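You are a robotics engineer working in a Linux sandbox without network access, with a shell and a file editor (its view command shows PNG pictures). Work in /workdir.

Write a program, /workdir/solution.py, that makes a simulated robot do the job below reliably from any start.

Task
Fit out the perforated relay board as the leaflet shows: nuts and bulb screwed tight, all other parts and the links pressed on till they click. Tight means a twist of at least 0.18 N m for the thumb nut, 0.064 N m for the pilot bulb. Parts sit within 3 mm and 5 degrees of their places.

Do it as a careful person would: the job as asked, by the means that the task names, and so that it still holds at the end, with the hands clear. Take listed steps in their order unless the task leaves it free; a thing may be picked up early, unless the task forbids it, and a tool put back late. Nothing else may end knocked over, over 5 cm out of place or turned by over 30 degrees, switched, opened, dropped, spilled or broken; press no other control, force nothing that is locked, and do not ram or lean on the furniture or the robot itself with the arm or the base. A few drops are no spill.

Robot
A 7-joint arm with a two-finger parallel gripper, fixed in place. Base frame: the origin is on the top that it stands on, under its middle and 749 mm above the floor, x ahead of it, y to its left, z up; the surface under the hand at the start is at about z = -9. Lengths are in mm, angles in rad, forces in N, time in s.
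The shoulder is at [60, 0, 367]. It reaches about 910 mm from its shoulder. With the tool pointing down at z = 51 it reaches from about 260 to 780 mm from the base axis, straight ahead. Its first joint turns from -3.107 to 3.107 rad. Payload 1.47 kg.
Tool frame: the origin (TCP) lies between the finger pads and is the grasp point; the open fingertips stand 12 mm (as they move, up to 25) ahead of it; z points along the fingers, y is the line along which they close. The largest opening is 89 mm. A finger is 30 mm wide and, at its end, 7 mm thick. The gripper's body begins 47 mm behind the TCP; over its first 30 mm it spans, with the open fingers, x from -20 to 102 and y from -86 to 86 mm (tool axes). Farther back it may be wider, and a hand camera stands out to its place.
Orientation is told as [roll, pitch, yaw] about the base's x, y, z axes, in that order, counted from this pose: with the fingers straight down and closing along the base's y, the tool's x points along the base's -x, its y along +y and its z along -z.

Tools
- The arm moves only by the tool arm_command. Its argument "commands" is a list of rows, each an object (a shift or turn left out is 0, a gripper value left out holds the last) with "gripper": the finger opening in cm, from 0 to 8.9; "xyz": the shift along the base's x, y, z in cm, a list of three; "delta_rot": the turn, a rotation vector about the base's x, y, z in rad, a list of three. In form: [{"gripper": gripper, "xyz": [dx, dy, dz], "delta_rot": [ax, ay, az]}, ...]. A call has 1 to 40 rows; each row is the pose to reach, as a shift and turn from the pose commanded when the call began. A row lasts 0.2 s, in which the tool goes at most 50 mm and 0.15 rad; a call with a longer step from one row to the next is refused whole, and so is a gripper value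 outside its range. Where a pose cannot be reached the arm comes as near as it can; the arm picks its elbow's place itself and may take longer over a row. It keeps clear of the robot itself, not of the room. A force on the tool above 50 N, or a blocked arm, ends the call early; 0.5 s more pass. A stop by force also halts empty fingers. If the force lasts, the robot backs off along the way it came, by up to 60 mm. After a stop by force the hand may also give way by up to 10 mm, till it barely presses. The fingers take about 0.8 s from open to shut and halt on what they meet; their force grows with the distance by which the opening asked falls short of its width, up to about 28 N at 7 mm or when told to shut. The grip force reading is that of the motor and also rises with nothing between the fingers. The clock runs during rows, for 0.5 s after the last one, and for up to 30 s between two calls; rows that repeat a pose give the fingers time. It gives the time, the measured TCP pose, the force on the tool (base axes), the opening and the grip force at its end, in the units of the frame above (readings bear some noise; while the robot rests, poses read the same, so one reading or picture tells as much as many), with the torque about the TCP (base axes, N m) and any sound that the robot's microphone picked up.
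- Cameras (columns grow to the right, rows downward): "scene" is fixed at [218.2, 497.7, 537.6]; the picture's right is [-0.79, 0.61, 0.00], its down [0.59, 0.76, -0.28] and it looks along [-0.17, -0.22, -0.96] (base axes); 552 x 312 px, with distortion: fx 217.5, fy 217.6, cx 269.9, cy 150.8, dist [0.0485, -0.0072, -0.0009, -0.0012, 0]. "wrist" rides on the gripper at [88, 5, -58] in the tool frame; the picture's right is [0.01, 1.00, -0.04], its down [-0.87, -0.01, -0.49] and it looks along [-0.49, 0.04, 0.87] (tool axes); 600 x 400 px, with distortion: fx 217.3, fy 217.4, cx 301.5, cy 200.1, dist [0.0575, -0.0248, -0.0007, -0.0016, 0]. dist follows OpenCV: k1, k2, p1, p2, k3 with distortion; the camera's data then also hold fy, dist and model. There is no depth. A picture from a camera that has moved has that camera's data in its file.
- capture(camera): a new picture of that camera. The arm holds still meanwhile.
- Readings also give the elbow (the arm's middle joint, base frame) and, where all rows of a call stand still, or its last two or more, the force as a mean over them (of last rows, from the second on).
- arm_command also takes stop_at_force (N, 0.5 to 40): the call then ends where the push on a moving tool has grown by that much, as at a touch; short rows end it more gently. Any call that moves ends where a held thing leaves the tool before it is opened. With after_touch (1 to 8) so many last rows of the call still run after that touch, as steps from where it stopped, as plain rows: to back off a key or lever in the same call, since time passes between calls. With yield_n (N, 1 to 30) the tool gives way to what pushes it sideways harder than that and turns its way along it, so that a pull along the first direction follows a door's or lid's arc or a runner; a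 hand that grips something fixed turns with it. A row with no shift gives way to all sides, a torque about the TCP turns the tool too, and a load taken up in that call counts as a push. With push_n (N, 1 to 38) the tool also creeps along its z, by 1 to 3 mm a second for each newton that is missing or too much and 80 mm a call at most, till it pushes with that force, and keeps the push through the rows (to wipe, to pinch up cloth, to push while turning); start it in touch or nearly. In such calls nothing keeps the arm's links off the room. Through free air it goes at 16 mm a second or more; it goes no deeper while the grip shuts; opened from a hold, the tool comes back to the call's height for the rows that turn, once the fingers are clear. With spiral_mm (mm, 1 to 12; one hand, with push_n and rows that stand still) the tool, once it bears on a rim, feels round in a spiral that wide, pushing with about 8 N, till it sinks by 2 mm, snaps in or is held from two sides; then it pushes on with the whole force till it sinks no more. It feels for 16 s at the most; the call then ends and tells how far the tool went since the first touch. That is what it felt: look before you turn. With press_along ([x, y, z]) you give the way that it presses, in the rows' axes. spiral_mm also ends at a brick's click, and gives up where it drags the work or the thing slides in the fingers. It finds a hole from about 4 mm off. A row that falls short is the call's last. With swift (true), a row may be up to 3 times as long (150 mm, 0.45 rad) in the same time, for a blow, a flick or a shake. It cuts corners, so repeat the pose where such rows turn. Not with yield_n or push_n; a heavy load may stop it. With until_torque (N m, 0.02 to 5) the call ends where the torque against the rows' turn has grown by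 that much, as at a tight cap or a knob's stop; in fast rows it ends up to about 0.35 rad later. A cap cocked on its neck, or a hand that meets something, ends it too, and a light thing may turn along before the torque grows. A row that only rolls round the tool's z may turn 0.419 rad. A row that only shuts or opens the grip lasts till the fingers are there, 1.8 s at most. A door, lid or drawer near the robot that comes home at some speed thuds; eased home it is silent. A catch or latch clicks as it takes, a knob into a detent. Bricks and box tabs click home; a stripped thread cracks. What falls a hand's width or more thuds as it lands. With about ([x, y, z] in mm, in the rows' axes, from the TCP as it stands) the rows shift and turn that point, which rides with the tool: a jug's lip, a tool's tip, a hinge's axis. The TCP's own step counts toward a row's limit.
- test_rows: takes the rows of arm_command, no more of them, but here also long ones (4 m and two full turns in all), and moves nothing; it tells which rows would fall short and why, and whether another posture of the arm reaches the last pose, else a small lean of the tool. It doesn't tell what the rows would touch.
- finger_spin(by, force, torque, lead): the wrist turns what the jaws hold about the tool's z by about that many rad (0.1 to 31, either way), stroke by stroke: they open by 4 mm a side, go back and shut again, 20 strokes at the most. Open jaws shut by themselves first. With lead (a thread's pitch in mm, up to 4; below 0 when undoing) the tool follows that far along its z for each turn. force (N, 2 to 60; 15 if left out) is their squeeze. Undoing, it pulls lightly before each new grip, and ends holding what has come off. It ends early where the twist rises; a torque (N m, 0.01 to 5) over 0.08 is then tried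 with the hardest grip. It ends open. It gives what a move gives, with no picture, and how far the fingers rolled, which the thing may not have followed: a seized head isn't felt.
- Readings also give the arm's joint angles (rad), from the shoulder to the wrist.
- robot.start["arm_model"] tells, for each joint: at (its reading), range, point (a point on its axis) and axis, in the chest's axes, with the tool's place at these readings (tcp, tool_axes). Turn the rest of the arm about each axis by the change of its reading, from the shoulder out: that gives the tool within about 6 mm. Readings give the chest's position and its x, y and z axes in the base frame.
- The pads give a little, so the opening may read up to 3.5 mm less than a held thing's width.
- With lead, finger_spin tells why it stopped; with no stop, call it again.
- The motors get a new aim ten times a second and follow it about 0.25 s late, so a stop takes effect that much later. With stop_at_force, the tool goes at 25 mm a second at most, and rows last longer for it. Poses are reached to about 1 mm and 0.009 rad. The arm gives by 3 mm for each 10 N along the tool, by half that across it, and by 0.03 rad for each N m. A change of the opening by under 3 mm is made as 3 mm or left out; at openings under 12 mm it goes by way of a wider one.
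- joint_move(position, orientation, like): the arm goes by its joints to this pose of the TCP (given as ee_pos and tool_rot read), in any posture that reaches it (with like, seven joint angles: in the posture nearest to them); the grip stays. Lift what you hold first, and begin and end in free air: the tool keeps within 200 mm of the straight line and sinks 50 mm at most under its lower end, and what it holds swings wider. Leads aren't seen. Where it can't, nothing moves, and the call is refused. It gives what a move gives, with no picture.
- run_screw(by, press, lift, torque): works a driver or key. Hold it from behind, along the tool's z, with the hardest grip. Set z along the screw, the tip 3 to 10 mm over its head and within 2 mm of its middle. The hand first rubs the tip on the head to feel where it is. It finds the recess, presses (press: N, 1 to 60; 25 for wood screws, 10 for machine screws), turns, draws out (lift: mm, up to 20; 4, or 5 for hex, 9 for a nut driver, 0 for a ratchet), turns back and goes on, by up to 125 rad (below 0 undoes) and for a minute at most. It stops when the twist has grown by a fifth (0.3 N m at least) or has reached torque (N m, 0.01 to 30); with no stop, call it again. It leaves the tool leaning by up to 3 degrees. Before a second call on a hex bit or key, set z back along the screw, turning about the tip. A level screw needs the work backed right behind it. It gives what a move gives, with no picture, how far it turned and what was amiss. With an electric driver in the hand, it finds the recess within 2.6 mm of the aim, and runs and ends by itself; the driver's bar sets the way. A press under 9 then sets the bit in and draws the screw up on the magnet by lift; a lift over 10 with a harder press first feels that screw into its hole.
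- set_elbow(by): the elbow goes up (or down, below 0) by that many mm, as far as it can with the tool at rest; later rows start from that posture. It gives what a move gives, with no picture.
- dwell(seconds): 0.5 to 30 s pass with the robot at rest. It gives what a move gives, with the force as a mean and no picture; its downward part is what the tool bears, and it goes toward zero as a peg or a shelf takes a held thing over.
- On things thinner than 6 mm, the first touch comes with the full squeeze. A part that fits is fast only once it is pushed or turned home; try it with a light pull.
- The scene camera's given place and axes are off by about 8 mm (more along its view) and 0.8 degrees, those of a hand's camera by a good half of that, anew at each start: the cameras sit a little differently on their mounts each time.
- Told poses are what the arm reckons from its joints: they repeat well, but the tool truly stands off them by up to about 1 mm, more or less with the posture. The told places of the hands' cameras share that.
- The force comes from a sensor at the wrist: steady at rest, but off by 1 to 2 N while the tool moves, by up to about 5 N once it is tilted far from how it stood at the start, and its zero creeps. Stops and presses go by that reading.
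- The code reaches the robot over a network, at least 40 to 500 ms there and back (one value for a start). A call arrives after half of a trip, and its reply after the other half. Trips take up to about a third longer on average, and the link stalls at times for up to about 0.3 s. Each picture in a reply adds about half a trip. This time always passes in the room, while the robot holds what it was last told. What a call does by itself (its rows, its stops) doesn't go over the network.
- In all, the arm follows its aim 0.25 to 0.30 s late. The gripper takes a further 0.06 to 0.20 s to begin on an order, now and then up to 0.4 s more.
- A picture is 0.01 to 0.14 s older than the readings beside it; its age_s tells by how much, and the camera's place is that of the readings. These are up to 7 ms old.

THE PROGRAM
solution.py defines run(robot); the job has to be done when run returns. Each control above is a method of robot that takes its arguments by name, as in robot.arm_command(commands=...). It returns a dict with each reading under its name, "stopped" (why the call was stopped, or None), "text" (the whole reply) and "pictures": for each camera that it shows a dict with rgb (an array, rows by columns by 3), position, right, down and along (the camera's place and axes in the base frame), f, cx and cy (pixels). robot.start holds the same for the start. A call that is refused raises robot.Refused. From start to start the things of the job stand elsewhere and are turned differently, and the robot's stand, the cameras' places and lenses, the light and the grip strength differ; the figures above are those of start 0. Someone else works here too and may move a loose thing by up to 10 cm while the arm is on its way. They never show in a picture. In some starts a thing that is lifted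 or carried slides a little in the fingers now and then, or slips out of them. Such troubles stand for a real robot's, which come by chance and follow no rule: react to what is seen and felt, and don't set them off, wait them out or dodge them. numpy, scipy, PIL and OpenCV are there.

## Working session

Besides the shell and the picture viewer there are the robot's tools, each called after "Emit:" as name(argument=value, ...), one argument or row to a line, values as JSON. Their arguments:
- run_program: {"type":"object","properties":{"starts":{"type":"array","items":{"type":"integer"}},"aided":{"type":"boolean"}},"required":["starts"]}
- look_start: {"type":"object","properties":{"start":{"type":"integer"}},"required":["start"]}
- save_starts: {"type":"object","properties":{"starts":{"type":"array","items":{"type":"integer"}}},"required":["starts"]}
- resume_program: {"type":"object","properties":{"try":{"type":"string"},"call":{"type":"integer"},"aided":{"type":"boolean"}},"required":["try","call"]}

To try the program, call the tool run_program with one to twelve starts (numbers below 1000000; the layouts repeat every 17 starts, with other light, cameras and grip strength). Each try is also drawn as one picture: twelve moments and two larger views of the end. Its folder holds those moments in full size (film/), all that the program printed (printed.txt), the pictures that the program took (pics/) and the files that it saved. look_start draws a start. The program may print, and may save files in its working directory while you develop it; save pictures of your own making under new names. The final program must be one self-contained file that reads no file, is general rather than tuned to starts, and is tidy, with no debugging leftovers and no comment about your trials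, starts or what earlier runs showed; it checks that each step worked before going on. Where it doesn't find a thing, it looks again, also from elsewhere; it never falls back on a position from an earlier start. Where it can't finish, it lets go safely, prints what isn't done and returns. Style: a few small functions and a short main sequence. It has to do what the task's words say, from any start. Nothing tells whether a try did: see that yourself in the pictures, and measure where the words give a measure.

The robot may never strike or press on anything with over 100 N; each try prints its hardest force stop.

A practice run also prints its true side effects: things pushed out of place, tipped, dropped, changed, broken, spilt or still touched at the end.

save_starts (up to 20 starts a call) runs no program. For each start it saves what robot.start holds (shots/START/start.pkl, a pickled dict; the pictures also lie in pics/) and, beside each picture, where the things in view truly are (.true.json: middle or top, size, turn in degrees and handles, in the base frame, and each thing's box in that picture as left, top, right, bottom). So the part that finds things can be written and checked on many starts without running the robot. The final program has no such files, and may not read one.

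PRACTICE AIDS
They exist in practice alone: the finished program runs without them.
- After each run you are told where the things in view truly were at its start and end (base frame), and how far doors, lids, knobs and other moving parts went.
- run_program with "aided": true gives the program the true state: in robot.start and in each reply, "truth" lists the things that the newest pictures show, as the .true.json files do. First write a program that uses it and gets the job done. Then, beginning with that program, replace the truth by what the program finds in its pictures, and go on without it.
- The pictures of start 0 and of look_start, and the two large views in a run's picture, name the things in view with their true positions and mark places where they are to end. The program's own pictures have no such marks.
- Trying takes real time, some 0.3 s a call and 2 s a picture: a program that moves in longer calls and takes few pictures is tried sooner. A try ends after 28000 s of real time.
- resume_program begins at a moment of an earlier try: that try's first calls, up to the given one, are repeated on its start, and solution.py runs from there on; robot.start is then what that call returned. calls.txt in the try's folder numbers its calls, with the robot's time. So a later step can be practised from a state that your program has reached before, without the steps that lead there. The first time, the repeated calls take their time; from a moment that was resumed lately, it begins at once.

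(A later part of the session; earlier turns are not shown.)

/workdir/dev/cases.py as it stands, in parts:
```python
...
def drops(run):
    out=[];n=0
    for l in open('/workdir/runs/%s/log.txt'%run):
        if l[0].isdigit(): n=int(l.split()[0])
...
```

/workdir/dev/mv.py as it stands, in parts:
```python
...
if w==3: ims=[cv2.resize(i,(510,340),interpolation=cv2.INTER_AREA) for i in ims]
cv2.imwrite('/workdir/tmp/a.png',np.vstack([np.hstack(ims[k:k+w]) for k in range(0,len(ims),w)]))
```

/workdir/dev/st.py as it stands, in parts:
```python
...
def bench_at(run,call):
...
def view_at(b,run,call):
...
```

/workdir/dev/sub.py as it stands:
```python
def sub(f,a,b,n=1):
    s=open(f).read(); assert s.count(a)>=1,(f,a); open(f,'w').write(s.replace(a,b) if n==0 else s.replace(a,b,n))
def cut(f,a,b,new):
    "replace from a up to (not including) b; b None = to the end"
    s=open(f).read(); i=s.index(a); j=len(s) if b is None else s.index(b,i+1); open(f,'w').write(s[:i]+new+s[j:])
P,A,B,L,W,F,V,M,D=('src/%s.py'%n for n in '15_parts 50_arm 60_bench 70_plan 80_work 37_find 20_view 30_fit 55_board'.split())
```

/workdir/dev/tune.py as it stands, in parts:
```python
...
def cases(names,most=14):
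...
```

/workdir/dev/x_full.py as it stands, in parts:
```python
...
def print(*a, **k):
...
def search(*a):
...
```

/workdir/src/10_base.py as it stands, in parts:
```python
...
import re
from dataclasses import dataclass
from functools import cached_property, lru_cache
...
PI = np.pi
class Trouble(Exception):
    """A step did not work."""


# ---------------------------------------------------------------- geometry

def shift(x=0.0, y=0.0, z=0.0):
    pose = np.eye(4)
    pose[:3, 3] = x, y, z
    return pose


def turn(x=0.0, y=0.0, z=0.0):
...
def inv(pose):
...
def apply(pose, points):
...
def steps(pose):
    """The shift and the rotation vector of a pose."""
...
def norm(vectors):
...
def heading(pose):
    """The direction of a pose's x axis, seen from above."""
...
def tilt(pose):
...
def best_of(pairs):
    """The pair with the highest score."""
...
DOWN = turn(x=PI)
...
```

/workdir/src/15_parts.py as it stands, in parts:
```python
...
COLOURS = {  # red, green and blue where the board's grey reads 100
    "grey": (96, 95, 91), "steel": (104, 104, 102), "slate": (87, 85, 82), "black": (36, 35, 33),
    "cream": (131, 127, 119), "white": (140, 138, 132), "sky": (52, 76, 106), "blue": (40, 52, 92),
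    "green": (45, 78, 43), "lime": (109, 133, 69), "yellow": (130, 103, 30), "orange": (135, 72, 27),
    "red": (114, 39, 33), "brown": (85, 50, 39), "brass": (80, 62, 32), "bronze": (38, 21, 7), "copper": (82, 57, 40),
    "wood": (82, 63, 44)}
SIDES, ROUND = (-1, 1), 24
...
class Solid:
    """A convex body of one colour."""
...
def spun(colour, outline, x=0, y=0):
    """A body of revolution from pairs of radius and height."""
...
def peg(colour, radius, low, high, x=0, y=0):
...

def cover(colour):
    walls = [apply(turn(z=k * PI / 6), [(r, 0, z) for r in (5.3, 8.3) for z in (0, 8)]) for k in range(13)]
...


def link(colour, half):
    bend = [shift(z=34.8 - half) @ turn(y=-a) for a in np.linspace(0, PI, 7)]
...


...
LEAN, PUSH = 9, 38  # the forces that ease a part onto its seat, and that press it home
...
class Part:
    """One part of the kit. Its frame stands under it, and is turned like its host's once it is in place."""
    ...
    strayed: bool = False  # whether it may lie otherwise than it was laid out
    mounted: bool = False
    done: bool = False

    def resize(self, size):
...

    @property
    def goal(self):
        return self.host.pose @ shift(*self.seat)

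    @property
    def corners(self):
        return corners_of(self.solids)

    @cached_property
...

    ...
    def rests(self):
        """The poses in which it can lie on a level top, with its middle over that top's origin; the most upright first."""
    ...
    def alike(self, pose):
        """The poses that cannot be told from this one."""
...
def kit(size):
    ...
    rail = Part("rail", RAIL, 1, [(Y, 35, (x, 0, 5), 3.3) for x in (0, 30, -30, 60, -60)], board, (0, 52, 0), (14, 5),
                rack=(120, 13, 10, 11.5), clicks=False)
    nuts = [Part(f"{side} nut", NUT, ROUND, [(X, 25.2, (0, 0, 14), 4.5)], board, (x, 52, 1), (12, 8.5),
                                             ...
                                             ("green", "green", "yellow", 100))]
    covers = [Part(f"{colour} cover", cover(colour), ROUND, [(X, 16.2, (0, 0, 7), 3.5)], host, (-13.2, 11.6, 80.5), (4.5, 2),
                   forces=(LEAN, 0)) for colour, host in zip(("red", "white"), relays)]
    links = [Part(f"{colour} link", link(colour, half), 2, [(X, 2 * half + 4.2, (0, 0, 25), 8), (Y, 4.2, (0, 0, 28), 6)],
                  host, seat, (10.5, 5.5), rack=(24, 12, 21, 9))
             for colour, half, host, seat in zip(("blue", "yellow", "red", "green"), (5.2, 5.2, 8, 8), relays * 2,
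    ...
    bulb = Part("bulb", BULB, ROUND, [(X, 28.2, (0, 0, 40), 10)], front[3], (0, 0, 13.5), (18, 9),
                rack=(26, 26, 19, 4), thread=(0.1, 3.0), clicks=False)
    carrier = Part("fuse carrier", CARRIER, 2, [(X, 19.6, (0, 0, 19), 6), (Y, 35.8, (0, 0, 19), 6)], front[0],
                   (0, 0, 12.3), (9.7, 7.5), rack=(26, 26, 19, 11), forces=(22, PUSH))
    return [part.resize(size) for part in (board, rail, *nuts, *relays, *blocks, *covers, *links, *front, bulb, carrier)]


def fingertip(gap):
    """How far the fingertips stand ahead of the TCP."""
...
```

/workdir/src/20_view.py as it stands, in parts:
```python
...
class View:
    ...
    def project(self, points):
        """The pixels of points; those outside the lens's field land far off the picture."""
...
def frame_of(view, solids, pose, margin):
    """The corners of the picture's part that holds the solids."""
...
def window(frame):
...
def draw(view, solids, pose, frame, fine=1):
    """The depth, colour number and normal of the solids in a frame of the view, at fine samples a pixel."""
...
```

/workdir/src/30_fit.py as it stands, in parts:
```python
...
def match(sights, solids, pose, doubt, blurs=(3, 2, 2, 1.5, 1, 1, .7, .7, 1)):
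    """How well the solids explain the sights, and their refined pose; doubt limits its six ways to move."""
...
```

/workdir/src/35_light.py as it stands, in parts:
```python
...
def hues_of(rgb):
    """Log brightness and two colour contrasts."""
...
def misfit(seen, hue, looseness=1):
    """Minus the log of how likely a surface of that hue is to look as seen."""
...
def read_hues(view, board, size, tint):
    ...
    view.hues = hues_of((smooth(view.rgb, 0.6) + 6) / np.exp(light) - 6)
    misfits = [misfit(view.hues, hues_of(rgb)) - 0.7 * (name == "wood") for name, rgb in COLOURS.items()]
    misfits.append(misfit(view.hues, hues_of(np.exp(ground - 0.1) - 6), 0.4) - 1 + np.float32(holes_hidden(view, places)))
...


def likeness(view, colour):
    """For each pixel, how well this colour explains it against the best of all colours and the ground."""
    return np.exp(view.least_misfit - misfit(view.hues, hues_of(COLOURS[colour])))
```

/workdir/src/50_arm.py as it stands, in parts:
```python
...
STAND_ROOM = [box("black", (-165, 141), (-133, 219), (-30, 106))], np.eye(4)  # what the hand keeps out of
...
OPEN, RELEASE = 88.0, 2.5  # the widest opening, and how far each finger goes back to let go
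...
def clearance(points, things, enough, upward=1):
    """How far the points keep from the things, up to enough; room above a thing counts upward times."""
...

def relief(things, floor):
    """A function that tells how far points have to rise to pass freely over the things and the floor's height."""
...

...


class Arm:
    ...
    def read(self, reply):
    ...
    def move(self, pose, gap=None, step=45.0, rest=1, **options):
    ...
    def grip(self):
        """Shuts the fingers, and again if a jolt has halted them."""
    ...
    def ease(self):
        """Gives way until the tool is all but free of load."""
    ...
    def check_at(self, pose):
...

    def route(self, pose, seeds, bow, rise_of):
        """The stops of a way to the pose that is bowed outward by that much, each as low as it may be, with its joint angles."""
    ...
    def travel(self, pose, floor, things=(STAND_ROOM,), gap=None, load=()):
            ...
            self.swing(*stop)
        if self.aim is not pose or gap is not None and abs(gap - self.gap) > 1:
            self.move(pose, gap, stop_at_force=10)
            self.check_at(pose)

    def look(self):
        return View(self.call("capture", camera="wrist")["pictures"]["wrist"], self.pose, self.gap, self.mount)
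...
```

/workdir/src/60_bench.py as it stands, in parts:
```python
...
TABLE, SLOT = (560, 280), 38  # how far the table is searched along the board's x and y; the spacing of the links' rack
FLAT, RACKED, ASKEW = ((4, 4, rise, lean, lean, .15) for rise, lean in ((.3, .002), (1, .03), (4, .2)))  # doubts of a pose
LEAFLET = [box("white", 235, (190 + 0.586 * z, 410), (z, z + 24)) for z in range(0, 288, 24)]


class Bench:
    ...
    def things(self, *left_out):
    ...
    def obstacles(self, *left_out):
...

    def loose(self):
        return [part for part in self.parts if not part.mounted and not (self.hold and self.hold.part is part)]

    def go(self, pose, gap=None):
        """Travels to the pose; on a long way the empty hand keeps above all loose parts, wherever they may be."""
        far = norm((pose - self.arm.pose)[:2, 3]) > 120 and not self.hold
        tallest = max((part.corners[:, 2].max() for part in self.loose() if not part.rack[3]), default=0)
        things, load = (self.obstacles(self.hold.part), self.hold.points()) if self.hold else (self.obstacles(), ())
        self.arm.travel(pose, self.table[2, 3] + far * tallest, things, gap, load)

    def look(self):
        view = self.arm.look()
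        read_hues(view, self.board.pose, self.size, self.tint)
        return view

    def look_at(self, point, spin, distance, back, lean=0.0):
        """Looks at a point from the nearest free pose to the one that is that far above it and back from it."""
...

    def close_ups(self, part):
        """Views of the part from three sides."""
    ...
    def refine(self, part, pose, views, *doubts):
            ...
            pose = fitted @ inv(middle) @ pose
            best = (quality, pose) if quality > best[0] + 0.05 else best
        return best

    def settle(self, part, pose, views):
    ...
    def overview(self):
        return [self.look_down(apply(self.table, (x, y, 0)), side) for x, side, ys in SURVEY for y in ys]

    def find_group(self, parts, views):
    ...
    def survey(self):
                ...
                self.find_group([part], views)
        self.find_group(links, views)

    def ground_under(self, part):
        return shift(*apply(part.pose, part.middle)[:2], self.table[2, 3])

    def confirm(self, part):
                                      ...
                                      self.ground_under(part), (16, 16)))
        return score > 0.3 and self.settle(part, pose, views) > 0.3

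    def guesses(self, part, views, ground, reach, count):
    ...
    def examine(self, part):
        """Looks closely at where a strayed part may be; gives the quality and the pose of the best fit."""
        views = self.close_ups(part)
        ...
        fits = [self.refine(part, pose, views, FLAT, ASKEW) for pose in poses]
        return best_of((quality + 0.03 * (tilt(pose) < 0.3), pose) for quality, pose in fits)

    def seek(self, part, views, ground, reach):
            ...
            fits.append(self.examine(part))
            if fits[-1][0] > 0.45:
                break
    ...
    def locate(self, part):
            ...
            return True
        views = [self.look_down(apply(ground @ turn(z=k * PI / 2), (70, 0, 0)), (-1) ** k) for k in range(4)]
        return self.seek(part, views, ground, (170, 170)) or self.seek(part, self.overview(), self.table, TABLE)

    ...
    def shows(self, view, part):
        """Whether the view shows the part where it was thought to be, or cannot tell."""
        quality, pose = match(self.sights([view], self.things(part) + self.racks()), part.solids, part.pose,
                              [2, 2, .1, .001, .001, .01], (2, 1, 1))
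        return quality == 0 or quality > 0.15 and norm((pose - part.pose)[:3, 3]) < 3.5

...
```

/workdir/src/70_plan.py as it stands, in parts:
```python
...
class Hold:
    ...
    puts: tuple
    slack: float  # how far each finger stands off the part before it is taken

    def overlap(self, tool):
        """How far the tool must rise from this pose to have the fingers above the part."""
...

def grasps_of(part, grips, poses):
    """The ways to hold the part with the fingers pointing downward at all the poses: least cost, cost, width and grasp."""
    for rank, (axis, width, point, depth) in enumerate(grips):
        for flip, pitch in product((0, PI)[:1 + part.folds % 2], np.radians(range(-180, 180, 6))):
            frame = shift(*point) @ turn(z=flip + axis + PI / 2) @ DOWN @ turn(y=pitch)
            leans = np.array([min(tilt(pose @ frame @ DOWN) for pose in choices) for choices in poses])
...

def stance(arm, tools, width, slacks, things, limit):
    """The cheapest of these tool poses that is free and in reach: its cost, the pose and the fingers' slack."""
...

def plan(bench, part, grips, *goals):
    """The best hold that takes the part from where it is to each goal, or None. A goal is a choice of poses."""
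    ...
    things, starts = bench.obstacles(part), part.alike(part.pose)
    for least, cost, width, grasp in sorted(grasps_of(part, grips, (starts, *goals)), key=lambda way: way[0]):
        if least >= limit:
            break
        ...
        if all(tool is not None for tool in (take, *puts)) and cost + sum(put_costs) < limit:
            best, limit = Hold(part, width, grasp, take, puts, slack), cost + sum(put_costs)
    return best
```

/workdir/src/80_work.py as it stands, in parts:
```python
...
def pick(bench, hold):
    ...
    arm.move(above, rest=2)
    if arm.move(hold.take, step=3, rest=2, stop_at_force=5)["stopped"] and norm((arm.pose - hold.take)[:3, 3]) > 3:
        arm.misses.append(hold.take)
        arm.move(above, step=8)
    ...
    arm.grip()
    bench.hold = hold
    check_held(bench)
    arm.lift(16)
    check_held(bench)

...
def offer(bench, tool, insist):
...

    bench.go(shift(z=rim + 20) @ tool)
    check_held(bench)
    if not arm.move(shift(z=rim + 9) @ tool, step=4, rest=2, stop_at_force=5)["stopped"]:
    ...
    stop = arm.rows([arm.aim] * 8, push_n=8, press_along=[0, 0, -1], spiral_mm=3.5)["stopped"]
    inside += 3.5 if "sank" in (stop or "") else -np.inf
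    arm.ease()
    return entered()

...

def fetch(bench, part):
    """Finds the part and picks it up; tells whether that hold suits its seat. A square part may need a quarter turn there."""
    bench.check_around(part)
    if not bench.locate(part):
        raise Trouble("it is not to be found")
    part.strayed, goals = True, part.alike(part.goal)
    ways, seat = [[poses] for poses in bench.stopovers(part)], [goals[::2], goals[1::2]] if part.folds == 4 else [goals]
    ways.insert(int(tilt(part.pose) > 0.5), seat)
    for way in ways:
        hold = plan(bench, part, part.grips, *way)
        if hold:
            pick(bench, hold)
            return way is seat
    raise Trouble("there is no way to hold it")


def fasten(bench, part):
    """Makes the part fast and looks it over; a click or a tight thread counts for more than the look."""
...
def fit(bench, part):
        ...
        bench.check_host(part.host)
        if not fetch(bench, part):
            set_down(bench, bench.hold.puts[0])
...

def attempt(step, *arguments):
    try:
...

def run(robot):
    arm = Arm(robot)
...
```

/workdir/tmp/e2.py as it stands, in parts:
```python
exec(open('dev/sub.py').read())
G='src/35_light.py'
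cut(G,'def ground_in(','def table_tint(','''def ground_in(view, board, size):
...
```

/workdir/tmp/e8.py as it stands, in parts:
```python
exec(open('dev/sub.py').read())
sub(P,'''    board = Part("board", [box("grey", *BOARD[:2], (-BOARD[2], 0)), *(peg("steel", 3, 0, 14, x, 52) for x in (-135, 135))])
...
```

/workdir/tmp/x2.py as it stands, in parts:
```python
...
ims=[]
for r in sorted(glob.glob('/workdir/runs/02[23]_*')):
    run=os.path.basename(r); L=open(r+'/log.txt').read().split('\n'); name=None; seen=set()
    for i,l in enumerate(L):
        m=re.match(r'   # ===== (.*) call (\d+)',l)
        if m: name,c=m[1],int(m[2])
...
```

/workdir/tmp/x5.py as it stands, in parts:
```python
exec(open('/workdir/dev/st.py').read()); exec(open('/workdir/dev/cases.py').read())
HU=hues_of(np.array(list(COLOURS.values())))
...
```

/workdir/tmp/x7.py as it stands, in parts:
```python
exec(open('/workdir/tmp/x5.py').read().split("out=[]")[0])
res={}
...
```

```bash
cd /workdir && export OMP_NUM_THREADS=1 OPENBLAS_NUM_THREADS=1 && cat > tmp/x8.py <<'E'
exec(open('/workdir/dev/st.py').read()); exec(open('/workdir/dev/cases.py').read())
sys.path.insert(0,'/workdir/tmp'); from x6 import E,good
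fails=set()
for r in glob.glob('/workdir/runs/02[23]_*'):
    for l in open(r+'/log.txt'):
        m=re.match(r'   # ===== (.*) call',l)
        if m: name=m[1]
        if 'no way to hold' in l: fails.add((os.path.basename(r),name))
ims=[];out=[]
for run,name in sorted(fails):
    es=[(r['q']*min(1,r['col'][1]/.55),k,j) for k,e in enumerate(E) if (e['run'],e['name'])==(run,name) for j,r in enumerate(e['rows']) if r['d']<13 or r['d']==999 and r['col'][1]>.5]
    if not es: print(run[-2:],name,'no true fit'); continue
    q,k,j=max(es); e=E[k]; r=e['rows'][j]; b=bench_at(run,e['call']); p=b.by[name]; p.pose=e['fits'][j][1]; m=apply(p.pose,p.middle)
    print(len(out),run[-2:],name,'q%.2f t%.0f/%s d%.0f'%(q,r['tilt'],r['tt'],r['d']),apply(inv(b.table),m).round(),m[:2].round(),'stand %.0f'%clearance(m[None],[STAND_ROOM],200))
    v=min((view_at(b,run,c) for c in e['views']),key=lambda v:norm(v.pose[:2,3]-m[:2])/v.pose[2,3]); h=int(v.focal[0]*.42)
    x,y=np.int32(np.clip(v.project(m),0,v.size)); im=cv2.copyMakeBorder(np.uint8(255*(v.rgb/255)**.75)[...,::-1],h,h,h,h,0)[y:y+2*h,x:x+2*h]
    im=cv2.resize(im,(250,250)); cv2.putText(im,str(len(out)),(3,18),0,.6,(0,255,255),2); ims.append(im); out.append((run,e['call'],name,p.pose))
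pickle.dump(out,open('/workdir/tmp/noway.pkl','wb'))
ims+=[ims[0]*0]*(-len(ims)%6); cv2.imwrite('/workdir/tmp/a.png',np.vstack([np.hstack(ims[k:k+6]) for k in range(0,len(ims),6)]))
E
python3 tmp/x8.py
```

```text
0 68 fuse carrier q0.59 t90/90 d1 [-226. -147.   10.] [-21. 358.] stand 139
1 68 red cover q0.67 t180/180 d1 [-176.  171.    5.] [277. 481.] stand 200
2 68 red link q0.34 t93/90 d12 [-264.  -29.   -0.] [ 60. 452.] stand 200
3 69 blue block q0.75 t90/90 d1 [169. 165.   7.] [534. 206.] stand 200
4 69 breaker q0.11 t0/0 d1 [-196.    4.   15.] [148. 308.] stand 89
5 69 fuse base q0.27 t96/None d999 [-217.    6.   21.] [132. 323.] stand 104
6 69 green link q0.45 t90/116 d11 [-48.  31.  20.] [280. 237.] stand 139
69 red cover no true fit
7 71 white cover q0.33 t5/91 d4 [-109.   47.   24.] [210. 374.] stand 155
8 72 fuse base q0.32 t144/129 d9 [-196.  -65.   17.] [216. 140.] stand 75
9 72 green block q0.57 t90/88 d1 [249.  98.   9.] [ 453. -269.] stand 200
72 yellow link no true fit
10 74 fuse carrier q0.81 t5/0 d1 [386.  78.  27.] [ 307. -630.] stand 200
11 74 red cover q0.76 t90/90 d1 [ 221. -249.    8.] [   2. -427.] stand 200
12 74 red link q0.23 t88/90 d5 [-179.    5.    7.] [302. -60.] stand 161
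13 74 switch q0.60 t180/180 d0 [-54.  -3.  28.] [ 279. -183.] stand 138
75 fuse carrier no true fit
14 75 red link q0.83 t90/90 d1 [-434.  -65.    2.] [477. 186.] stand 200
75 white cover no true fit
15 75 yellow link q0.89 t90/90 d1 [-180.   21.    3.] [385. -66.] stand 200
16 76 green block q0.55 t90/92 d1 [258. -39.   9.] [ 380. -369.] stand 200
76 green link no true fit
17 78 blue block q0.73 t90/90 d1 [174. 153.   8.] [ 483. -477.] stand 200
78 left nut no true fit
18 81 fuse base q0.27 t180/22 d11 [-183.  -64.   12.] [255.  43.] stand 114
19 81 green link q0.42 t90/90 d1 [26. -7. 18.] [ 273. -173.] stand 132
20 83 left nut q0.66 t90/90 d1 [235. -21.  12.] [276.  16.] stand 135
21 84 breaker q0.71 t0/0 d1 [376. 223.  14.] [ 517. -607.] stand 200
22 84 fuse carrier q0.58 t90/90 d1 [-37. 153.  10.] [ 462. -193.] stand 200
84 left nut no true fit
84 right nut no true fit
23 84 yellow link q0.73 t90/90 d1 [-90.  55.  20.] [ 366. -135.] stand 200
24 85 left nut q0.70 t50/49 d2 [ 237. -280.   13.] [ 105. -106.] stand 0
25 85 red link q0.34 t90/90 d1 [-272.  -54.    2.] [ 35. 447.] stand 200
```

View /workdir/tmp/a.png

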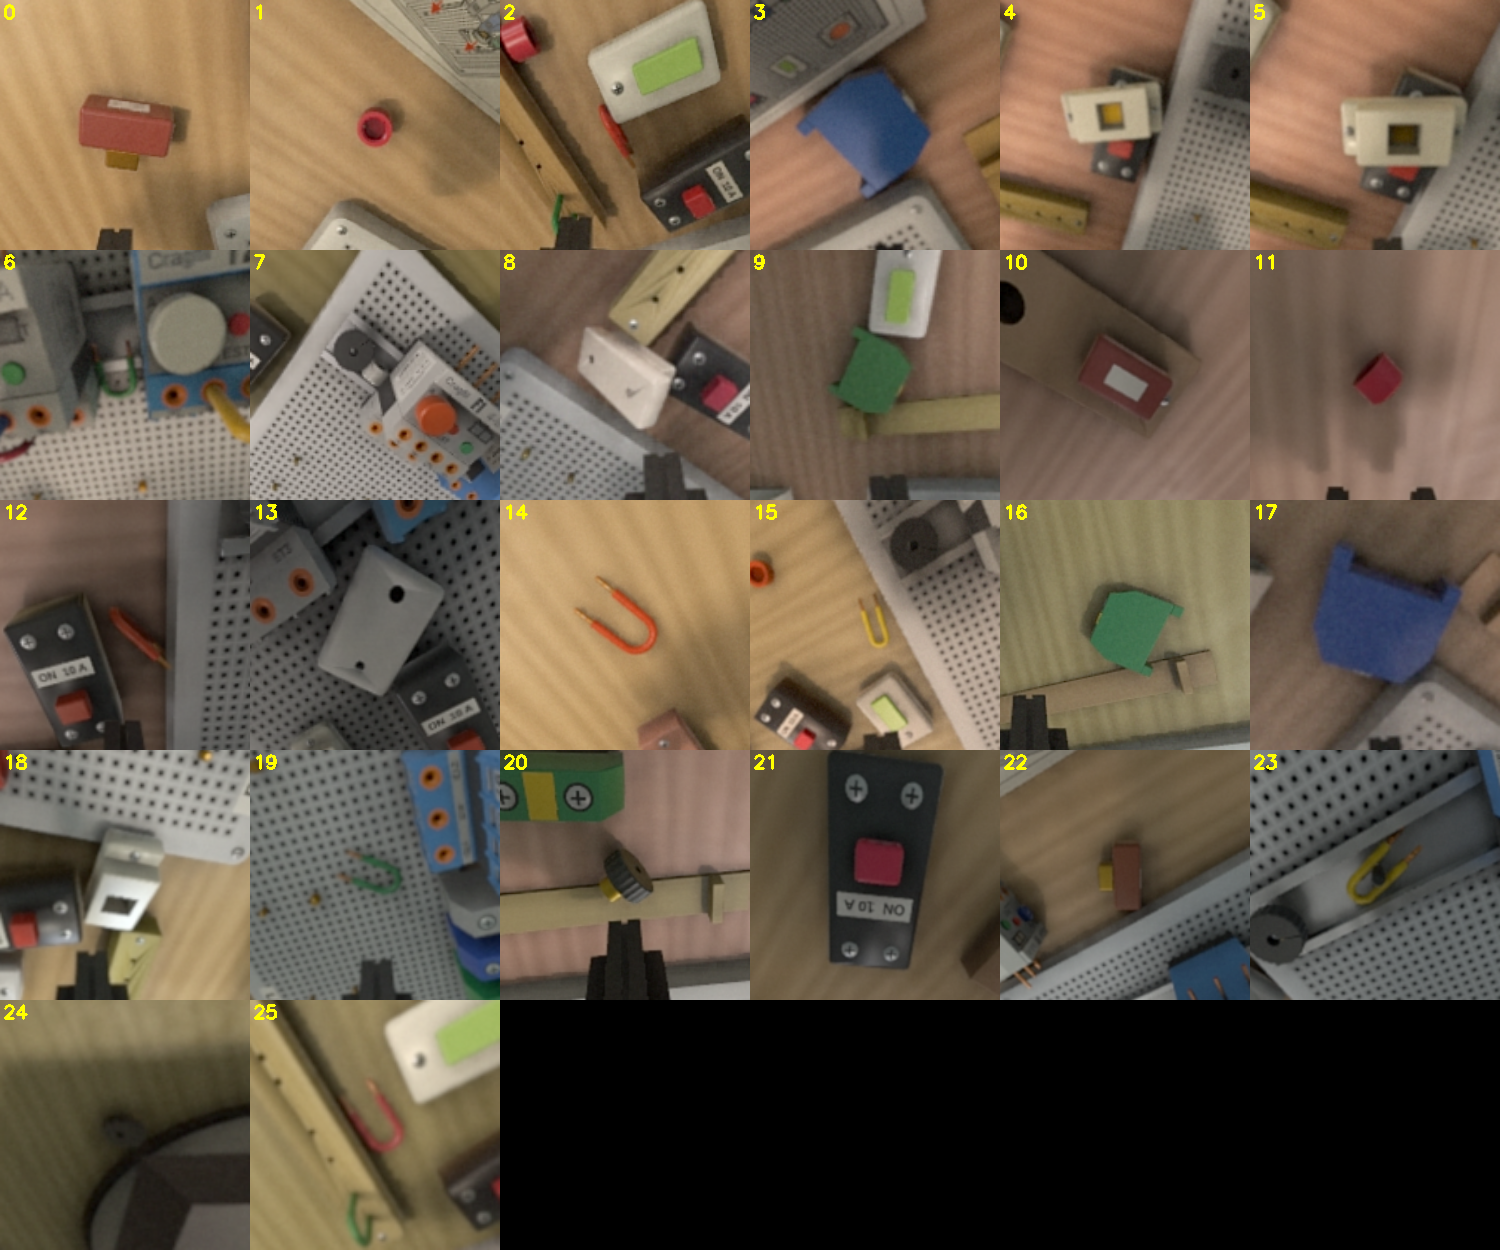

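```bash
cd /workdir
cat > tmp/e1.py <<'E'
exec(open('dev/sub.py').read())
# racks, covers
sub(P,"rack=(120, 13, 10, 11.5)","rack=(110, 13, 4, 11.5)")
sub(P,"rack=(24, 12, 21, 9)","rack=(27, 12, 21, 9)")
sub(P,"rack=(26, 26, 19, 4)","rack=(24, 30, 19, 4)")
sub(P,"rack=(26, 26, 19, 11)","rack=(24, 30, 19, 11)")
cut(P,"def cover(colour):","def link(",'''def cover(colour, shade):
    walls = [apply(turn(z=k * PI / 6), [(r, 0, z) for r in (5.3, 8.3) for z in (0, 8)]) for k in range(13)]
    return [spun(colour, [(8.1, 8), (8.1, 10), (7.1, 11)]), peg(shade, 5.3, 3, 8),
            *(Solid(colour, pair) for pair in zip(walls, walls[1:]))]


''')
sub(P,'''    covers = [Part(f"{colour} cover", cover(colour), ROUND, [(X, 16.2, (0, 0, 7), 3.5)], host, (-13.2, 11.6, 80.5), (4.5, 2),
                   forces=(LEAN, 0)) for colour, host in zip(("red", "white"), relays)]''','''    covers = [Part(f"{colour} cover", cover(colour, shade), ROUND, [(X, 16.2, (0, 0, 7), 3.5)], host, (-13.2, 11.6, 80.5),
                   (4.5, 2), forces=(LEAN, 0)) for colour, shade, host in zip(("red", "white"), ("maroon", "grey"), relays)]''')
sub(P,'''    "wood": (82, 63, 44)}''','''    "maroon": (70, 20, 17), "wood": (82, 63, 44)}''')
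sub(P,'''    mounted: bool = False
''','''    tries: tuple = ()  # the poses at which it has been found since it was last in hand
    mounted: bool = False
''')
sub(P,'''    @property
    def corners(self):''','''    @property
    def seated(self):
        """Whether it stands in or on its seat."""
        offsets = [inv(self.goal) @ pose for pose in self.alike(self.pose)]
        return any(norm(steps(offset) / [3, 3, self.entry[0], .3, .3, .3]) < 1 for offset in offsets)

    @property
    def corners(self):''')
# colour
open('src/35_light.py','a').write('''

def colouring(sights, solids, pose):
    """From 0 to 1: how well the sights show each of the solids' colours where it should be."""
    sums = np.zeros((len(COLOURS), 2))
    for view, front in sights:
        frame = frame_of(view, solids, pose, 3)
        if np.ptp(frame, axis=0).all():
            depth, colours, _ = draw(view, solids, pose, frame)
            for k, colour in enumerate(COLOURS):
                values = likeness(view, colour, window(frame))[(colours == k) & (depth < front[window(frame)])]
                sums[k] += values.sum(), len(values)
    totals, areas = sums.T + 1e-9
    return np.exp(np.average(np.log(totals / areas + 0.03), weights=areas ** 0.5))
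''')
sub('src/35_light.py',"def likeness(view, colour):","def likeness(view, colour, patch=...):")
sub('src/35_light.py',"view.least_misfit - misfit(view.hues, hues_of(COLOURS[colour]))","view.least_misfit[patch] - misfit(view.hues[patch], hues_of(COLOURS[colour]))")
sub(B,'''            best = (quality, pose) if quality > best[0] + 0.05 else best
        return best
''','''            best = (quality, pose) if quality > best[0] + 0.05 else best
        return best[0] * np.clip(colouring(sights, part.solids, best[1]) / 0.55, 0.35, 1), best[1]
''')
sub(B,"self.settle(part, pose, views) > 0.3\n","self.settle(part, pose, views) > 0.27\n")
cut(B,'''        quality, pose = match(self.sights([view], self.things(part)''','''        return quality == 0''','''        quality, pose = self.refine(part, part.pose, [view], STILL)
''')
sub(B,"FLAT, RACKED, ASKEW = ((4, 4, rise, lean, lean, .15) for rise, lean in ((.3, .002), (1, .03), (4, .2)))  # doubts of a pose\n","FLAT, RACKED, ASKEW = ((4, 4, rise, lean, lean, .15) for rise, lean in ((.3, .002), (1, .03), (4, .2)))  # doubts of a pose\nSTILL = (2, 2, .1, .001, .001, .01)\n")
sub(B,'''        self.find_group(links, views)
''','''        self.find_group(links, views)
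        bulb, carrier = self.parts[-2:]
        bulb.pose = bulb.rack_pose = shift(*bulb.pose[:3, 3]) @ turn(z=heading(carrier.pose))
''')
sub(B,'''        return best_of((quality + 0.03 * (tilt(pose) < 0.3), pose) for quality, pose in fits)
''','''        quality, pose = best_of((quality + 0.03 * (tilt(pose) < 0.3), pose) for quality, pose in fits)
        return quality * 0.85 ** sum(norm((pose - tried)[:3, 3]) < 10 for tried in part.tries), pose
''')
sub(B,'gives the quality and the pose of the best fit."""','gives the best fit, trusted less for each try in vain there."""')
sub(B,"if fits[-1][0] > 0.45:","if fits[-1][0] > 0.5:")
sub(B,'''        return [self.look_down(apply(self.table, (x, y, 0)), side) for x, side, ys in SURVEY for y in ys]
''','''        return self.looks_down((apply(self.table, (x, y, 0)), side) for x, side, ys in SURVEY for y in ys)
''')
sub(B,'''        views = [self.look_down(apply(ground @ turn(z=k * PI / 2), (70, 0, 0)), (-1) ** k) for k in range(4)]
''','''        views = self.looks_down((apply(ground @ turn(z=k * PI / 2), (70, 0, 0)), (-1) ** k) for k in range(4))
''')
sub(B,'''    def close_ups(self, part):''','''    def looks_down(self, places):
        """The views that can be had for these pairs of point and side."""
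        views = [view for place in places if (view := attempt(self.look_down, *place))]
        if not views:
            raise Trouble("no picture could be taken")
        return views

    def close_ups(self, part):''')
cut(W,"def attempt(","def run(","")
sub('src/10_base.py','''    """A step did not work."""
''','''    """A step did not work."""


def attempt(step, *arguments):
    """The step's result, or None if it does not work."""
    try:
        return step(*arguments)
    except Trouble as trouble:
        print("  Trouble:", trouble)
        return None
''')
# under the stand's plate
sub(A,'''def relief(things, floor):''','''def from_under(pose, load):
    """The nearest pose beside this one at which the load is not under the overhang of the robot's stand."""
    poses = (shift(*way * distance) @ pose for distance in range(0, 400, 3) for way in np.array([(1, 0), (0, 1), (0, -1)]))
    return next(pose for pose in poses if clearance(apply(pose, load), [STAND_ROOM], 3) >= 3)


def relief(things, floor):''')
sub(A,'''        if self.aim is not pose or gap is not None and abs(gap - self.gap) > 1:
            self.move(pose, gap, stop_at_force=10)
            self.check_at(pose)
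''','''        self.creep(pose, gap)
''')
sub(A,'''    def route(self''','''    def creep(self, pose, gap=None):
        """Goes straight to the pose, ready to stop at a touch."""
        if not np.allclose(self.aim, pose) or gap is not None and abs(gap - self.gap) > 1:
            self.move(pose, gap, stop_at_force=10)
            self.check_at(pose)

    def route(self''')
cut(B,"    def loose(self):","    def look(self):",'''    def go(self, pose, gap=None):
        """Takes the empty hand to the pose; on a long way it keeps above all loose parts, wherever they may be."""
        far = norm((pose - self.arm.pose)[:2, 3]) > 120
        tallest = max((part.corners[:, 2].max() for part in self.parts if not (part.mounted or part.rack[3])), default=0)
        self.arm.travel(pose, self.table[2, 3] + far * tallest, self.obstacles(), gap)

    def carry(self, pose):
        arm, load = self.arm, self.hold.points()
        arm.creep(from_under(arm.aim, load))
        arm.travel(from_under(pose, load), self.table[2, 3], self.obstacles(self.hold.part), load=load)
        arm.creep(pose)

''')
sub(W,"    bench.go(shift(z=rim + 20) @ tool)\n","    bench.carry(shift(z=rim + 20) @ tool)\n")
# pick
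cut(W,'''    if arm.move(hold.take, step=3''','''        arm.misses.append(hold.take)''','''    stopped = all(arm.move(hold.take, step=step, rest=2, stop_at_force=5)["stopped"] for step in (3, 1))
    if stopped and norm((arm.pose - hold.take)[:3, 3]) > 4:
''')
sub(W,'''    bench.hold = hold
    check_held(bench)''','''    bench.hold = hold
    if hold.rough:
        hold.width = arm.gap + 1
    check_held(bench)''')
sub(W,'''    inside += 3.5 if "sank" in (stop or "") else -np.inf
    arm.ease()
    return entered()''','''    inside += 3.5 if "sank" in (stop or "") else 1.5
    arm.ease()
    return entered() and norm((arm.pose - tool)[:2, 3]) < 4.5''')
# rough grips
sub(L,'''before it is taken
''','''before it is taken
    rough: bool = False  # whether the part may turn as the fingers shut
''')
sub(L,"def grasps_of(part, grips, poses):","def grasps_of(part, grips, base, poses):")
sub(L,"product((0, PI)[:1 + part.folds % 2],","product((0, PI)[:1 + (part.folds == 1 or tilt(base) > 0)],")
sub(L,"frame = shift(*point) @","frame = base @ shift(*point) @")
sub(L,"def plan(bench, part, grips, *goals):","def plan(bench, part, grips, *goals, base=np.eye(4)):")
sub(L,"grasps_of(part, grips, (starts, *goals))","grasps_of(part, grips, base, (starts, *goals))")
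open(L,'a').write('''

def rough_plan(bench, part):
    """The best hold across the part's outline as it lies, good only for taking it to a free spot, or None."""
    corners = apply(part.pose, part.corners)
    level = shift(*apply(part.pose, part.middle)) @ turn(z=np.radians(cv2.minAreaRect(np.float32(corners[:, :2]))[2]))
    height, grips = level[2, 3] - corners[:, 2].min(), []
    for axis in np.arange(8) * PI / 8:
        way = turn(z=axis)[:3, 0]
        spans = apply(inv(level), corners) @ way
        grips.append((axis, np.ptp(spans), way * (spans.min() + spans.max()) / 2, 0.7 * height))
    grips = sorted((grip for grip in grips if grip[1] < OPEN - 8), key=lambda grip: grip[1])
    goal = shift(*bench.free_spot(part)) @ [shift(z=height) @ turn(z=k * PI / 2) @ inv(level) @ part.pose for k in range(4)]
    hold = plan(bench, part, grips, goal, base=inv(part.pose) @ level)
    return hold and replace(hold, rough=True)
''')
sub('src/10_base.py',"import dataclass","import dataclass, replace")
cut(W,"def fetch(","def fasten(",'''def fetch(bench, part):
    """Picks the part up; tells whether that hold suits its seat. A square part may need a quarter turn there."""
    goals = part.alike(part.goal)
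    ways, seat = [[poses] for poses in bench.stopovers(part)], [goals[::2], goals[1::2]] if part.folds == 4 else [goals]
    ways.insert(int(tilt(part.pose) > 0.5), seat)
    for way in ways * (len(part.tries) % 3 > 0) + [None]:
        hold = plan(bench, part, part.grips, *way) if way else rough_plan(bench, part)
        if hold:
            pick(bench, hold)
            part.tries = ()
            return way is seat
    raise Trouble("there is no way to hold it")


''')
cut(W,'''        if not fetch(bench, part):''','''    fasten(bench, part)''','''        bench.check_around(part)
        if not bench.locate(part):
            raise Trouble("it is not to be found")
        part.strayed, part.tries = True, (*part.tries, part.pose)
        if part.seated and len(part.tries) % 2:
            part.pose, part.mounted = part.goal, True
        elif fetch(bench, part):
            mount(bench)
        else:
            set_down(bench, bench.hold.puts[0])
            return
''')
E
python3 tmp/e1.py && grep -n "loose()" src/*.py; python3 --version
```

```text
Python 3.13.15
```

```bash
cd /workdir && export OMP_NUM_THREADS=1 OPENBLAS_NUM_THREADS=1 && cat > tmp/x9.py <<'E'
exec(open('/workdir/dev/st.py').read())
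def sh(h): return h and 'w%.0f l%.0f/%.0f s%.1f'%(h.width,np.degrees(tilt(h.take@DOWN)),np.degrees(tilt(h.puts[0]@DOWN)),h.slack)
for i,(run,call,name,pose) in list(enumerate(pickle.load(open('/workdir/tmp/noway.pkl','rb'))))[int(sys.argv[1])::2]:
    b=bench_at(run,call); p=b.by[name]; p.pose=pose; t=time.process_time()
    h=next(((k,sh(h)) for k,w in enumerate(b.stopovers(p)) if (h:=plan(b,p,p.grips,w))),None); t1=time.process_time()
    print('%02d'%i,name,h,'| rough',sh(rough_plan(b,p)),'%.0f %.0fs'%(t1-t,time.process_time()-t1))
E
(python3 tmp/x9.py 0 & python3 tmp/x9.py 1; wait) 2>&1 | sort
```

```text
00 fuse carrier (0, 'w37 l24/65 s7.0') | rough w26 l0/0 s7.0 3 1s
01 red cover (3, 'w17 l0/0 s7.0') | rough w17 l0/0 s7.0 5 6s
02 red link None | rough None 2 5s
03 blue block None | rough w47 l0/0 s4.5 2 1s
04 breaker (0, 'w69 l0/0 s7.0') | rough w69 l0/0 s7.0 1 1s
05 fuse base None | rough None 4 16s
06 green link None | rough None 7 25s
07 white cover None | rough None 29 207s
08 fuse base None | rough w54 l30/30 s2.5 2 9s
09 green block None | rough w45 l0/0 s7.0 4 1s
10 fuse carrier (0, 'w19 l5/0 s7.0') | rough w20 l0/0 s7.0 1 1s
11 red cover (0, 'w16 l54/36 s7.0') | rough w11 l0/0 s7.0 4 1s
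12 red link None | rough None 3 8s
13 switch None | rough w58 l6/6 s4.5 13 4s
14 red link (0, 'w20 l48/42 s2.5') | rough w20 l0/0 s4.5 1 1s
15 yellow link None | rough w37 l0/0 s4.5 2 3s
16 green block (0, 'w49 l36/54 s7.0') | rough w45 l0/0 s7.0 1 1s
17 blue block None | rough w47 l0/0 s4.5 2 1s
18 fuse base None | rough w26 l18/18 s2.5 3 9s
19 green link (1, 'w20 l0/0 s2.5') | rough w20 l0/0 s2.5 2 3s
20 left nut None | rough w18 l0/0 s7.0 25 1s
21 breaker (0, 'w35 l12/12 s7.0') | rough w35 l12/12 s7.0 3 4s
22 fuse carrier None | rough None 3 9s
23 yellow link None | rough None 4 12s
24 left nut None | rough None 18 64s
25 red link None | rough w38 l0/0 s7.0 3 5s
```

```bash
cd /workdir && export OMP_NUM_THREADS=1 OPENBLAS_NUM_THREADS=1 && cat > tmp/e2.py <<'E'
exec(open('dev/sub.py').read())
sub('src/10_base.py',"import dataclass, replace","import dataclass")
cut(L,"def grasps_of(","def stance(",'''def grasps_of(grips, poses, frames):
    """The ways to use the grips, told in each frame, that have the fingers downward at all the poses; the likeliest first."""
    ways = []
    for rank, (axis, width, point, depth) in enumerate(grips):
        for frame, pitch in product(frames, np.radians(range(-180, 180, 6))):
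            grasp = frame @ shift(*point) @ turn(z=axis + PI / 2) @ DOWN @ turn(y=pitch)
            leans = np.array([min(tilt(pose @ grasp @ DOWN) for pose in choices) for choices in poses])
            for offset, share in product((0, 4, -4, 8, -8, 11, -11, 13, -13), (1, 0.5, 0)) if leans.max() < 1.25 else ():
                cost = 0.4 * rank + (offset / 10) ** 2 + 0.7 * (1 - share) ** 2
                ways.append((cost + 8 * leans @ leans, cost, width, grasp @ shift(offset, 0, share * depth - fingertip(width))))
    return sorted(ways, key=lambda way: way[0])


''')
cut(L,"def grasps_of(","def stance(",'''def grasps_of(grips, frame, flips, poses):
    """The ways to use the grips that keep the fingers pointing downward at all the poses: least cost, cost, width and grasp."""
    for rank, (axis, width, point, depth) in enumerate(grips):
        for flip, pitch in product(flips, np.radians(range(-180, 180, 6))):
            grasp = frame @ shift(*point) @ turn(z=flip + axis + PI / 2) @ DOWN @ turn(y=pitch)
            leans = np.array([min(tilt(pose @ grasp @ DOWN) for pose in choices) for choices in poses])
            for offset, share in product((0, 4, -4, 8, -8, 11, -11, 13, -13), (1, 0.5, 0)) if leans.max() < 1.25 else ():
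                cost = 0.4 * rank + (offset / 10) ** 2 + 0.7 * (1 - share) ** 2
                yield cost + 8 * leans @ leans, cost, width, grasp @ shift(offset, 0, share * depth - fingertip(width))


''')
cut(L,"def plan(","        if least >= limit:",'''def plan(bench, part, grips, *goals, level=None):
    """The best hold that takes the part to each goal, or None. A goal is a choice of poses.

    Rough grips are told in a level frame instead of the part's own.
    """
    best, limit, things, rough = None, 40, bench.obstacles(part), level is not None
    starts, frame = ([part.pose], inv(part.pose) @ level) if rough else (part.alike(part.pose), np.eye(4))
    flips = (0, PI) if len(starts) == 1 else (0,)
    for least, cost, width, grasp in sorted(grasps_of(grips, frame, flips, (starts, *goals)), key=lambda way: way[0]):
''')
sub(L,"take, puts, slack), cost","take, puts, slack, rough), cost")
cut(L,"    hold = plan(bench, part, grips, goal, base",None,"    return plan(bench, part, grips, goal, level=level)\n")
cut(W,"def fetch(","def fasten(",'''def fetch(bench, part):
    """Picks the part up; tells whether that hold suits its seat. A square part may need a quarter turn there."""
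    goals = part.alike(part.goal)
    ways, seat = [[poses] for poses in bench.stopovers(part)], [goals[::2], goals[1::2]] if part.folds == 4 else [goals]
    ways.insert(int(tilt(part.pose) > 0.5), seat)
    ways.insert(len(ways) if len(part.tries) % 3 else 0, None)
    for way in ways:
        hold = plan(bench, part, part.grips, *way) if way else rough_plan(bench, part)
        if hold:
            pick(bench, hold)
            part.tries = ()
            return way is seat
    raise Trouble("there is no way to hold it")


''')
E
python3 tmp/e2.py; cat > tmp/x10.py <<'E'
# examine with the current source on recorded cases whose name matches
exec(open('/workdir/dev/st.py').read()); exec(open('/workdir/dev/cases.py').read())
sys.path.insert(0,'/workdir/tmp'); from x6 import E,good
seen=set()
for e in [e for e in E if re.search(sys.argv[1],e['name']) and any(r['d']<13 for r in e['rows'])][int(sys.argv[2])::2]:
    b=bench_at(e['run'],e['call']); p=b.by[e['name']]; views=[view_at(b,e['run'],k) for k in e['views']]
    t=min(e['truth'],key=lambda t:norm(t['centre']-p.pose[:3,3]))
    fits=[b.refine(p,pose,views,FLAT,ASKEW) for _,pose in b.guesses(p,views,b.ground_under(p),(25,25),1)]
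    print(e['run'][-2:],e['call'],e['name'],'true',t['tilt'],'z%.0f'%(t['centre'][2]-b.table[2,3]),*('| t%.0f q%.2f d%.0f'%(np.degrees(tilt(P)),q,norm(t['centre']-apply(P,(p.corners.min(0)+p.corners.max(0))/2))) for q,P in sorted(fits,key=lambda f:-f[0])[:3]))
E
(python3 tmp/x10.py cover 0 & python3 tmp/x10.py cover 1; wait) 2>&1 | sort
```

```text
68 1397 red cover true 180 z5 | t180 q0.84 d1 | t11 q0.46 d1 | t76 q0.35 d1
68 1430 red cover true 180 z5 | t180 q0.82 d0 | t12 q0.42 d1 | t90 q0.36 d3
69 1015 white cover true 0 z5 | t179 q0.67 d2 | t0 q0.58 d0 | t90 q0.53 d3
71 638 red cover true 0 z5 | t180 q0.81 d0 | t107 q0.71 d1 | t0 q0.71 d1
71 737 white cover true 91 z25 | t180 q0.38 d4 | t4 q0.33 d5 | t90 q0.23 d2
74 1044 red cover true 180 z6 | t180 q0.86 d1 | t8 q0.49 d1 | t92 q0.41 d1
74 860 red cover true 90 z8 | t90 q0.73 d1 | t177 q0.66 d3 | t0 q0.62 d3
74 999 red cover true 90 z8 | t90 q0.77 d1 | t169 q0.57 d4 | t14 q0.56 d2
78 1148 white cover true 180 z5 | t180 q0.61 d0 | t90 q0.25 d3 | t0 q0.23 d3
78 1544 white cover true 180 z112 | t180 q0.35 d14 | t104 q0.34 d13 | t0 q0.28 d14
81 731 white cover true 90 z7 | t90 q0.89 d1 | t22 q0.71 d1 | t163 q0.52 d2
81 855 white cover true 0 z5 | t0 q0.88 d1 | t180 q0.78 d0 | t90 q0.63 d3
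83 1832 white cover true 90 z8 | t90 q0.85 d2 | t24 q0.63 d3 | t180 q0.50 d4
83 1873 white cover true 90 z8 | t90 q0.63 d1 | t174 q0.47 d3 | t0 q0.32 d3
86 532 red cover true 0 z5 | t0 q0.81 d1 | t180 q0.76 d1 | t109 q0.69 d1
86 575 red cover true 0 z5 | t0 q0.86 d1 | t180 q0.81 d1 | t103 q0.70 d1
```

```bash
cd /workdir && export OMP_NUM_THREADS=1 OPENBLAS_NUM_THREADS=1 && cat > tmp/x11.py <<'E'
exec(open('/workdir/dev/st.py').read()); exec(open('/workdir/dev/cases.py').read())
sys.path.insert(0,'/workdir/tmp'); from x6 import E,good
ims=[]
for e in [e for e in E if 'cover' in e['name'] and any(r['d']<5 and r['tt'] in (0,180) for r in e['rows'])]:
    b=bench_at(e['run'],e['call']); p=b.by[e['name']]; views=[view_at(b,e['run'],k) for k in e['views']]
    t=min(e['truth'],key=lambda t:norm(t['centre']-p.pose[:3,3]))
    q,P=b.refine(p,shift(*t['centre'][:2],b.table[2,3])@p.rests[-1],views,FLAT); acc={}; col=[]
    for v in views:
        f=frame_of(v,p.solids,P,5); d,c,_=draw(v,p.solids,P,f)
        for k in np.unique(c[c>=0]): acc.setdefault(list(COLOURS)[k],[]).append(v.hues[window(f)][c==k])
        col.append(cv2.resize(np.uint8(v.rgb[window(f)])[...,::-1],(120,120)))
    ims.append(np.vstack(col))
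    print(e['run'][-2:],e['name'],t['tilt'],*('%s %.0f %s'%(k,np.exp(m[0])-6,m[1:]) for k,a in acc.items() for m in [np.median(np.vstack(a),0)]))
cv2.imwrite('/workdir/tmp/a.png',np.hstack(ims))
print([(k,np.mean(COLOURS[k]).round(),hues_of(COLOURS[k])[1:]) for k in ('red','maroon','white','grey')])
E
python3 tmp/x11.py
```

```text
68 red cover 180 red 42 [ 0.83 -0.48] maroon 23 [ 0.9 -0.6]
68 red cover 180 red 40 [ 0.83 -0.48] maroon 21 [ 0.89 -0.59]
78 white cover 180 grey 44 [0.08 0.02] white 89 [0.09 0.01]
78 white cover 180 grey 96 [-0.16 -0.03] white 90 [-0.2  -0.04]
69 white cover 0 grey 97 [0.04 0.03] white 85 [0.11 0.02]
71 red cover 0 red 39 [ 0.94 -0.25] maroon 45 [ 1.09 -0.34]
74 red cover 180 red 49 [ 0.82 -0.56] maroon 18 [ 0.96 -0.7 ]
81 white cover 0 grey 125 [0.06 0.03] white 113 [0.12 0.03]
86 red cover 0 red 43 [ 0.92 -0.48] maroon 44 [ 1.09 -0.63]
86 red cover 0 red 43 [ 0.91 -0.48] maroon 46 [ 1.05 -0.62]
[('red', np.float64(62.0), array([ 0.84, -0.41], dtype=float32)), ('maroon', np.float64(36.0), array([ 0.9 , -0.46], dtype=float32)), ('white', np.float64(137.0), array([0.04, 0.01], dtype=float32)), ('grey', np.float64(94.0), array([0.04, 0.01], dtype=float32))]
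```

```bash
cd /workdir && export OMP_NUM_THREADS=1 OPENBLAS_NUM_THREADS=1 && cat > tmp/e3.py <<'E'
exec(open('dev/sub.py').read()); G='src/35_light.py'
sub(P,'"maroon": (70, 20, 17)','"maroon": (42, 9, 9)')
sub(P,'("maroon", "grey")','("maroon", "black")')
sub(G,'''- 0.7 * (name == "wood") for name, rgb in COLOURS.items()]''','''- 0.7 * (name == "wood") for name, rgb in COLOURS.items() if name != "maroon"]''')
sub(G,"np.exp(view.least_misfit[patch] - misfit(view.hues[patch], hues_of(COLOURS[colour])))","np.exp(view.least_misfit[patch] - misfit(view.hues[patch], hues_of(COLOURS[colour]))).clip(0, 1)")
E
python3 tmp/e3.py; (python3 tmp/x10.py cover 0 & python3 tmp/x10.py cover 1; wait) 2>&1 | sort
```

```text
68 1397 red cover true 180 z5 | t180 q0.84 d1 | t11 q0.61 d1 | t90 q0.44 d3
68 1430 red cover true 180 z5 | t180 q0.82 d0 | t12 q0.59 d1 | t90 q0.42 d3
69 1015 white cover true 0 z5 | t0 q0.58 d0 | t90 q0.41 d3 | t179 q0.26 d2
71 638 red cover true 0 z5 | t0 q0.82 d1 | t79 q0.64 d1 | t180 q0.55 d0
71 737 white cover true 91 z25 | t4 q0.33 d5 | t180 q0.24 d12 | t90 q0.23 d2
74 1044 red cover true 180 z6 | t180 q0.86 d1 | t8 q0.51 d1 | t90 q0.44 d2
74 860 red cover true 90 z8 | t90 q0.73 d1 | t0 q0.62 d3 | t176 q0.34 d3
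74 999 red cover true 90 z8 | t90 q0.77 d1 | t14 q0.57 d2 | t168 q0.30 d4
78 1148 white cover true 180 z5 | t180 q0.92 d0 | t0 q0.23 d3 | t90 q0.23 d3
78 1544 white cover true 180 z112 | t180 q0.76 d1 | t104 q0.28 d13 | t0 q0.28 d14
81 731 white cover true 90 z7 | t90 q0.89 d1 | t22 q0.71 d1 | t163 q0.26 d2
81 855 white cover true 0 z5 | t0 q0.88 d1 | t90 q0.63 d3 | t178 q0.29 d2
83 1832 white cover true 90 z8 | t90 q0.85 d2 | t24 q0.63 d3 | t176 q0.22 d14
83 1873 white cover true 90 z8 | t90 q0.67 d1 | t180 q0.34 d4 | t0 q0.32 d3
86 532 red cover true 0 z5 | t0 q0.81 d1 | t180 q0.75 d1 | t73 q0.67 d1
86 575 red cover true 0 z5 | t0 q0.86 d1 | t178 q0.77 d1 | t77 q0.69 d1
```

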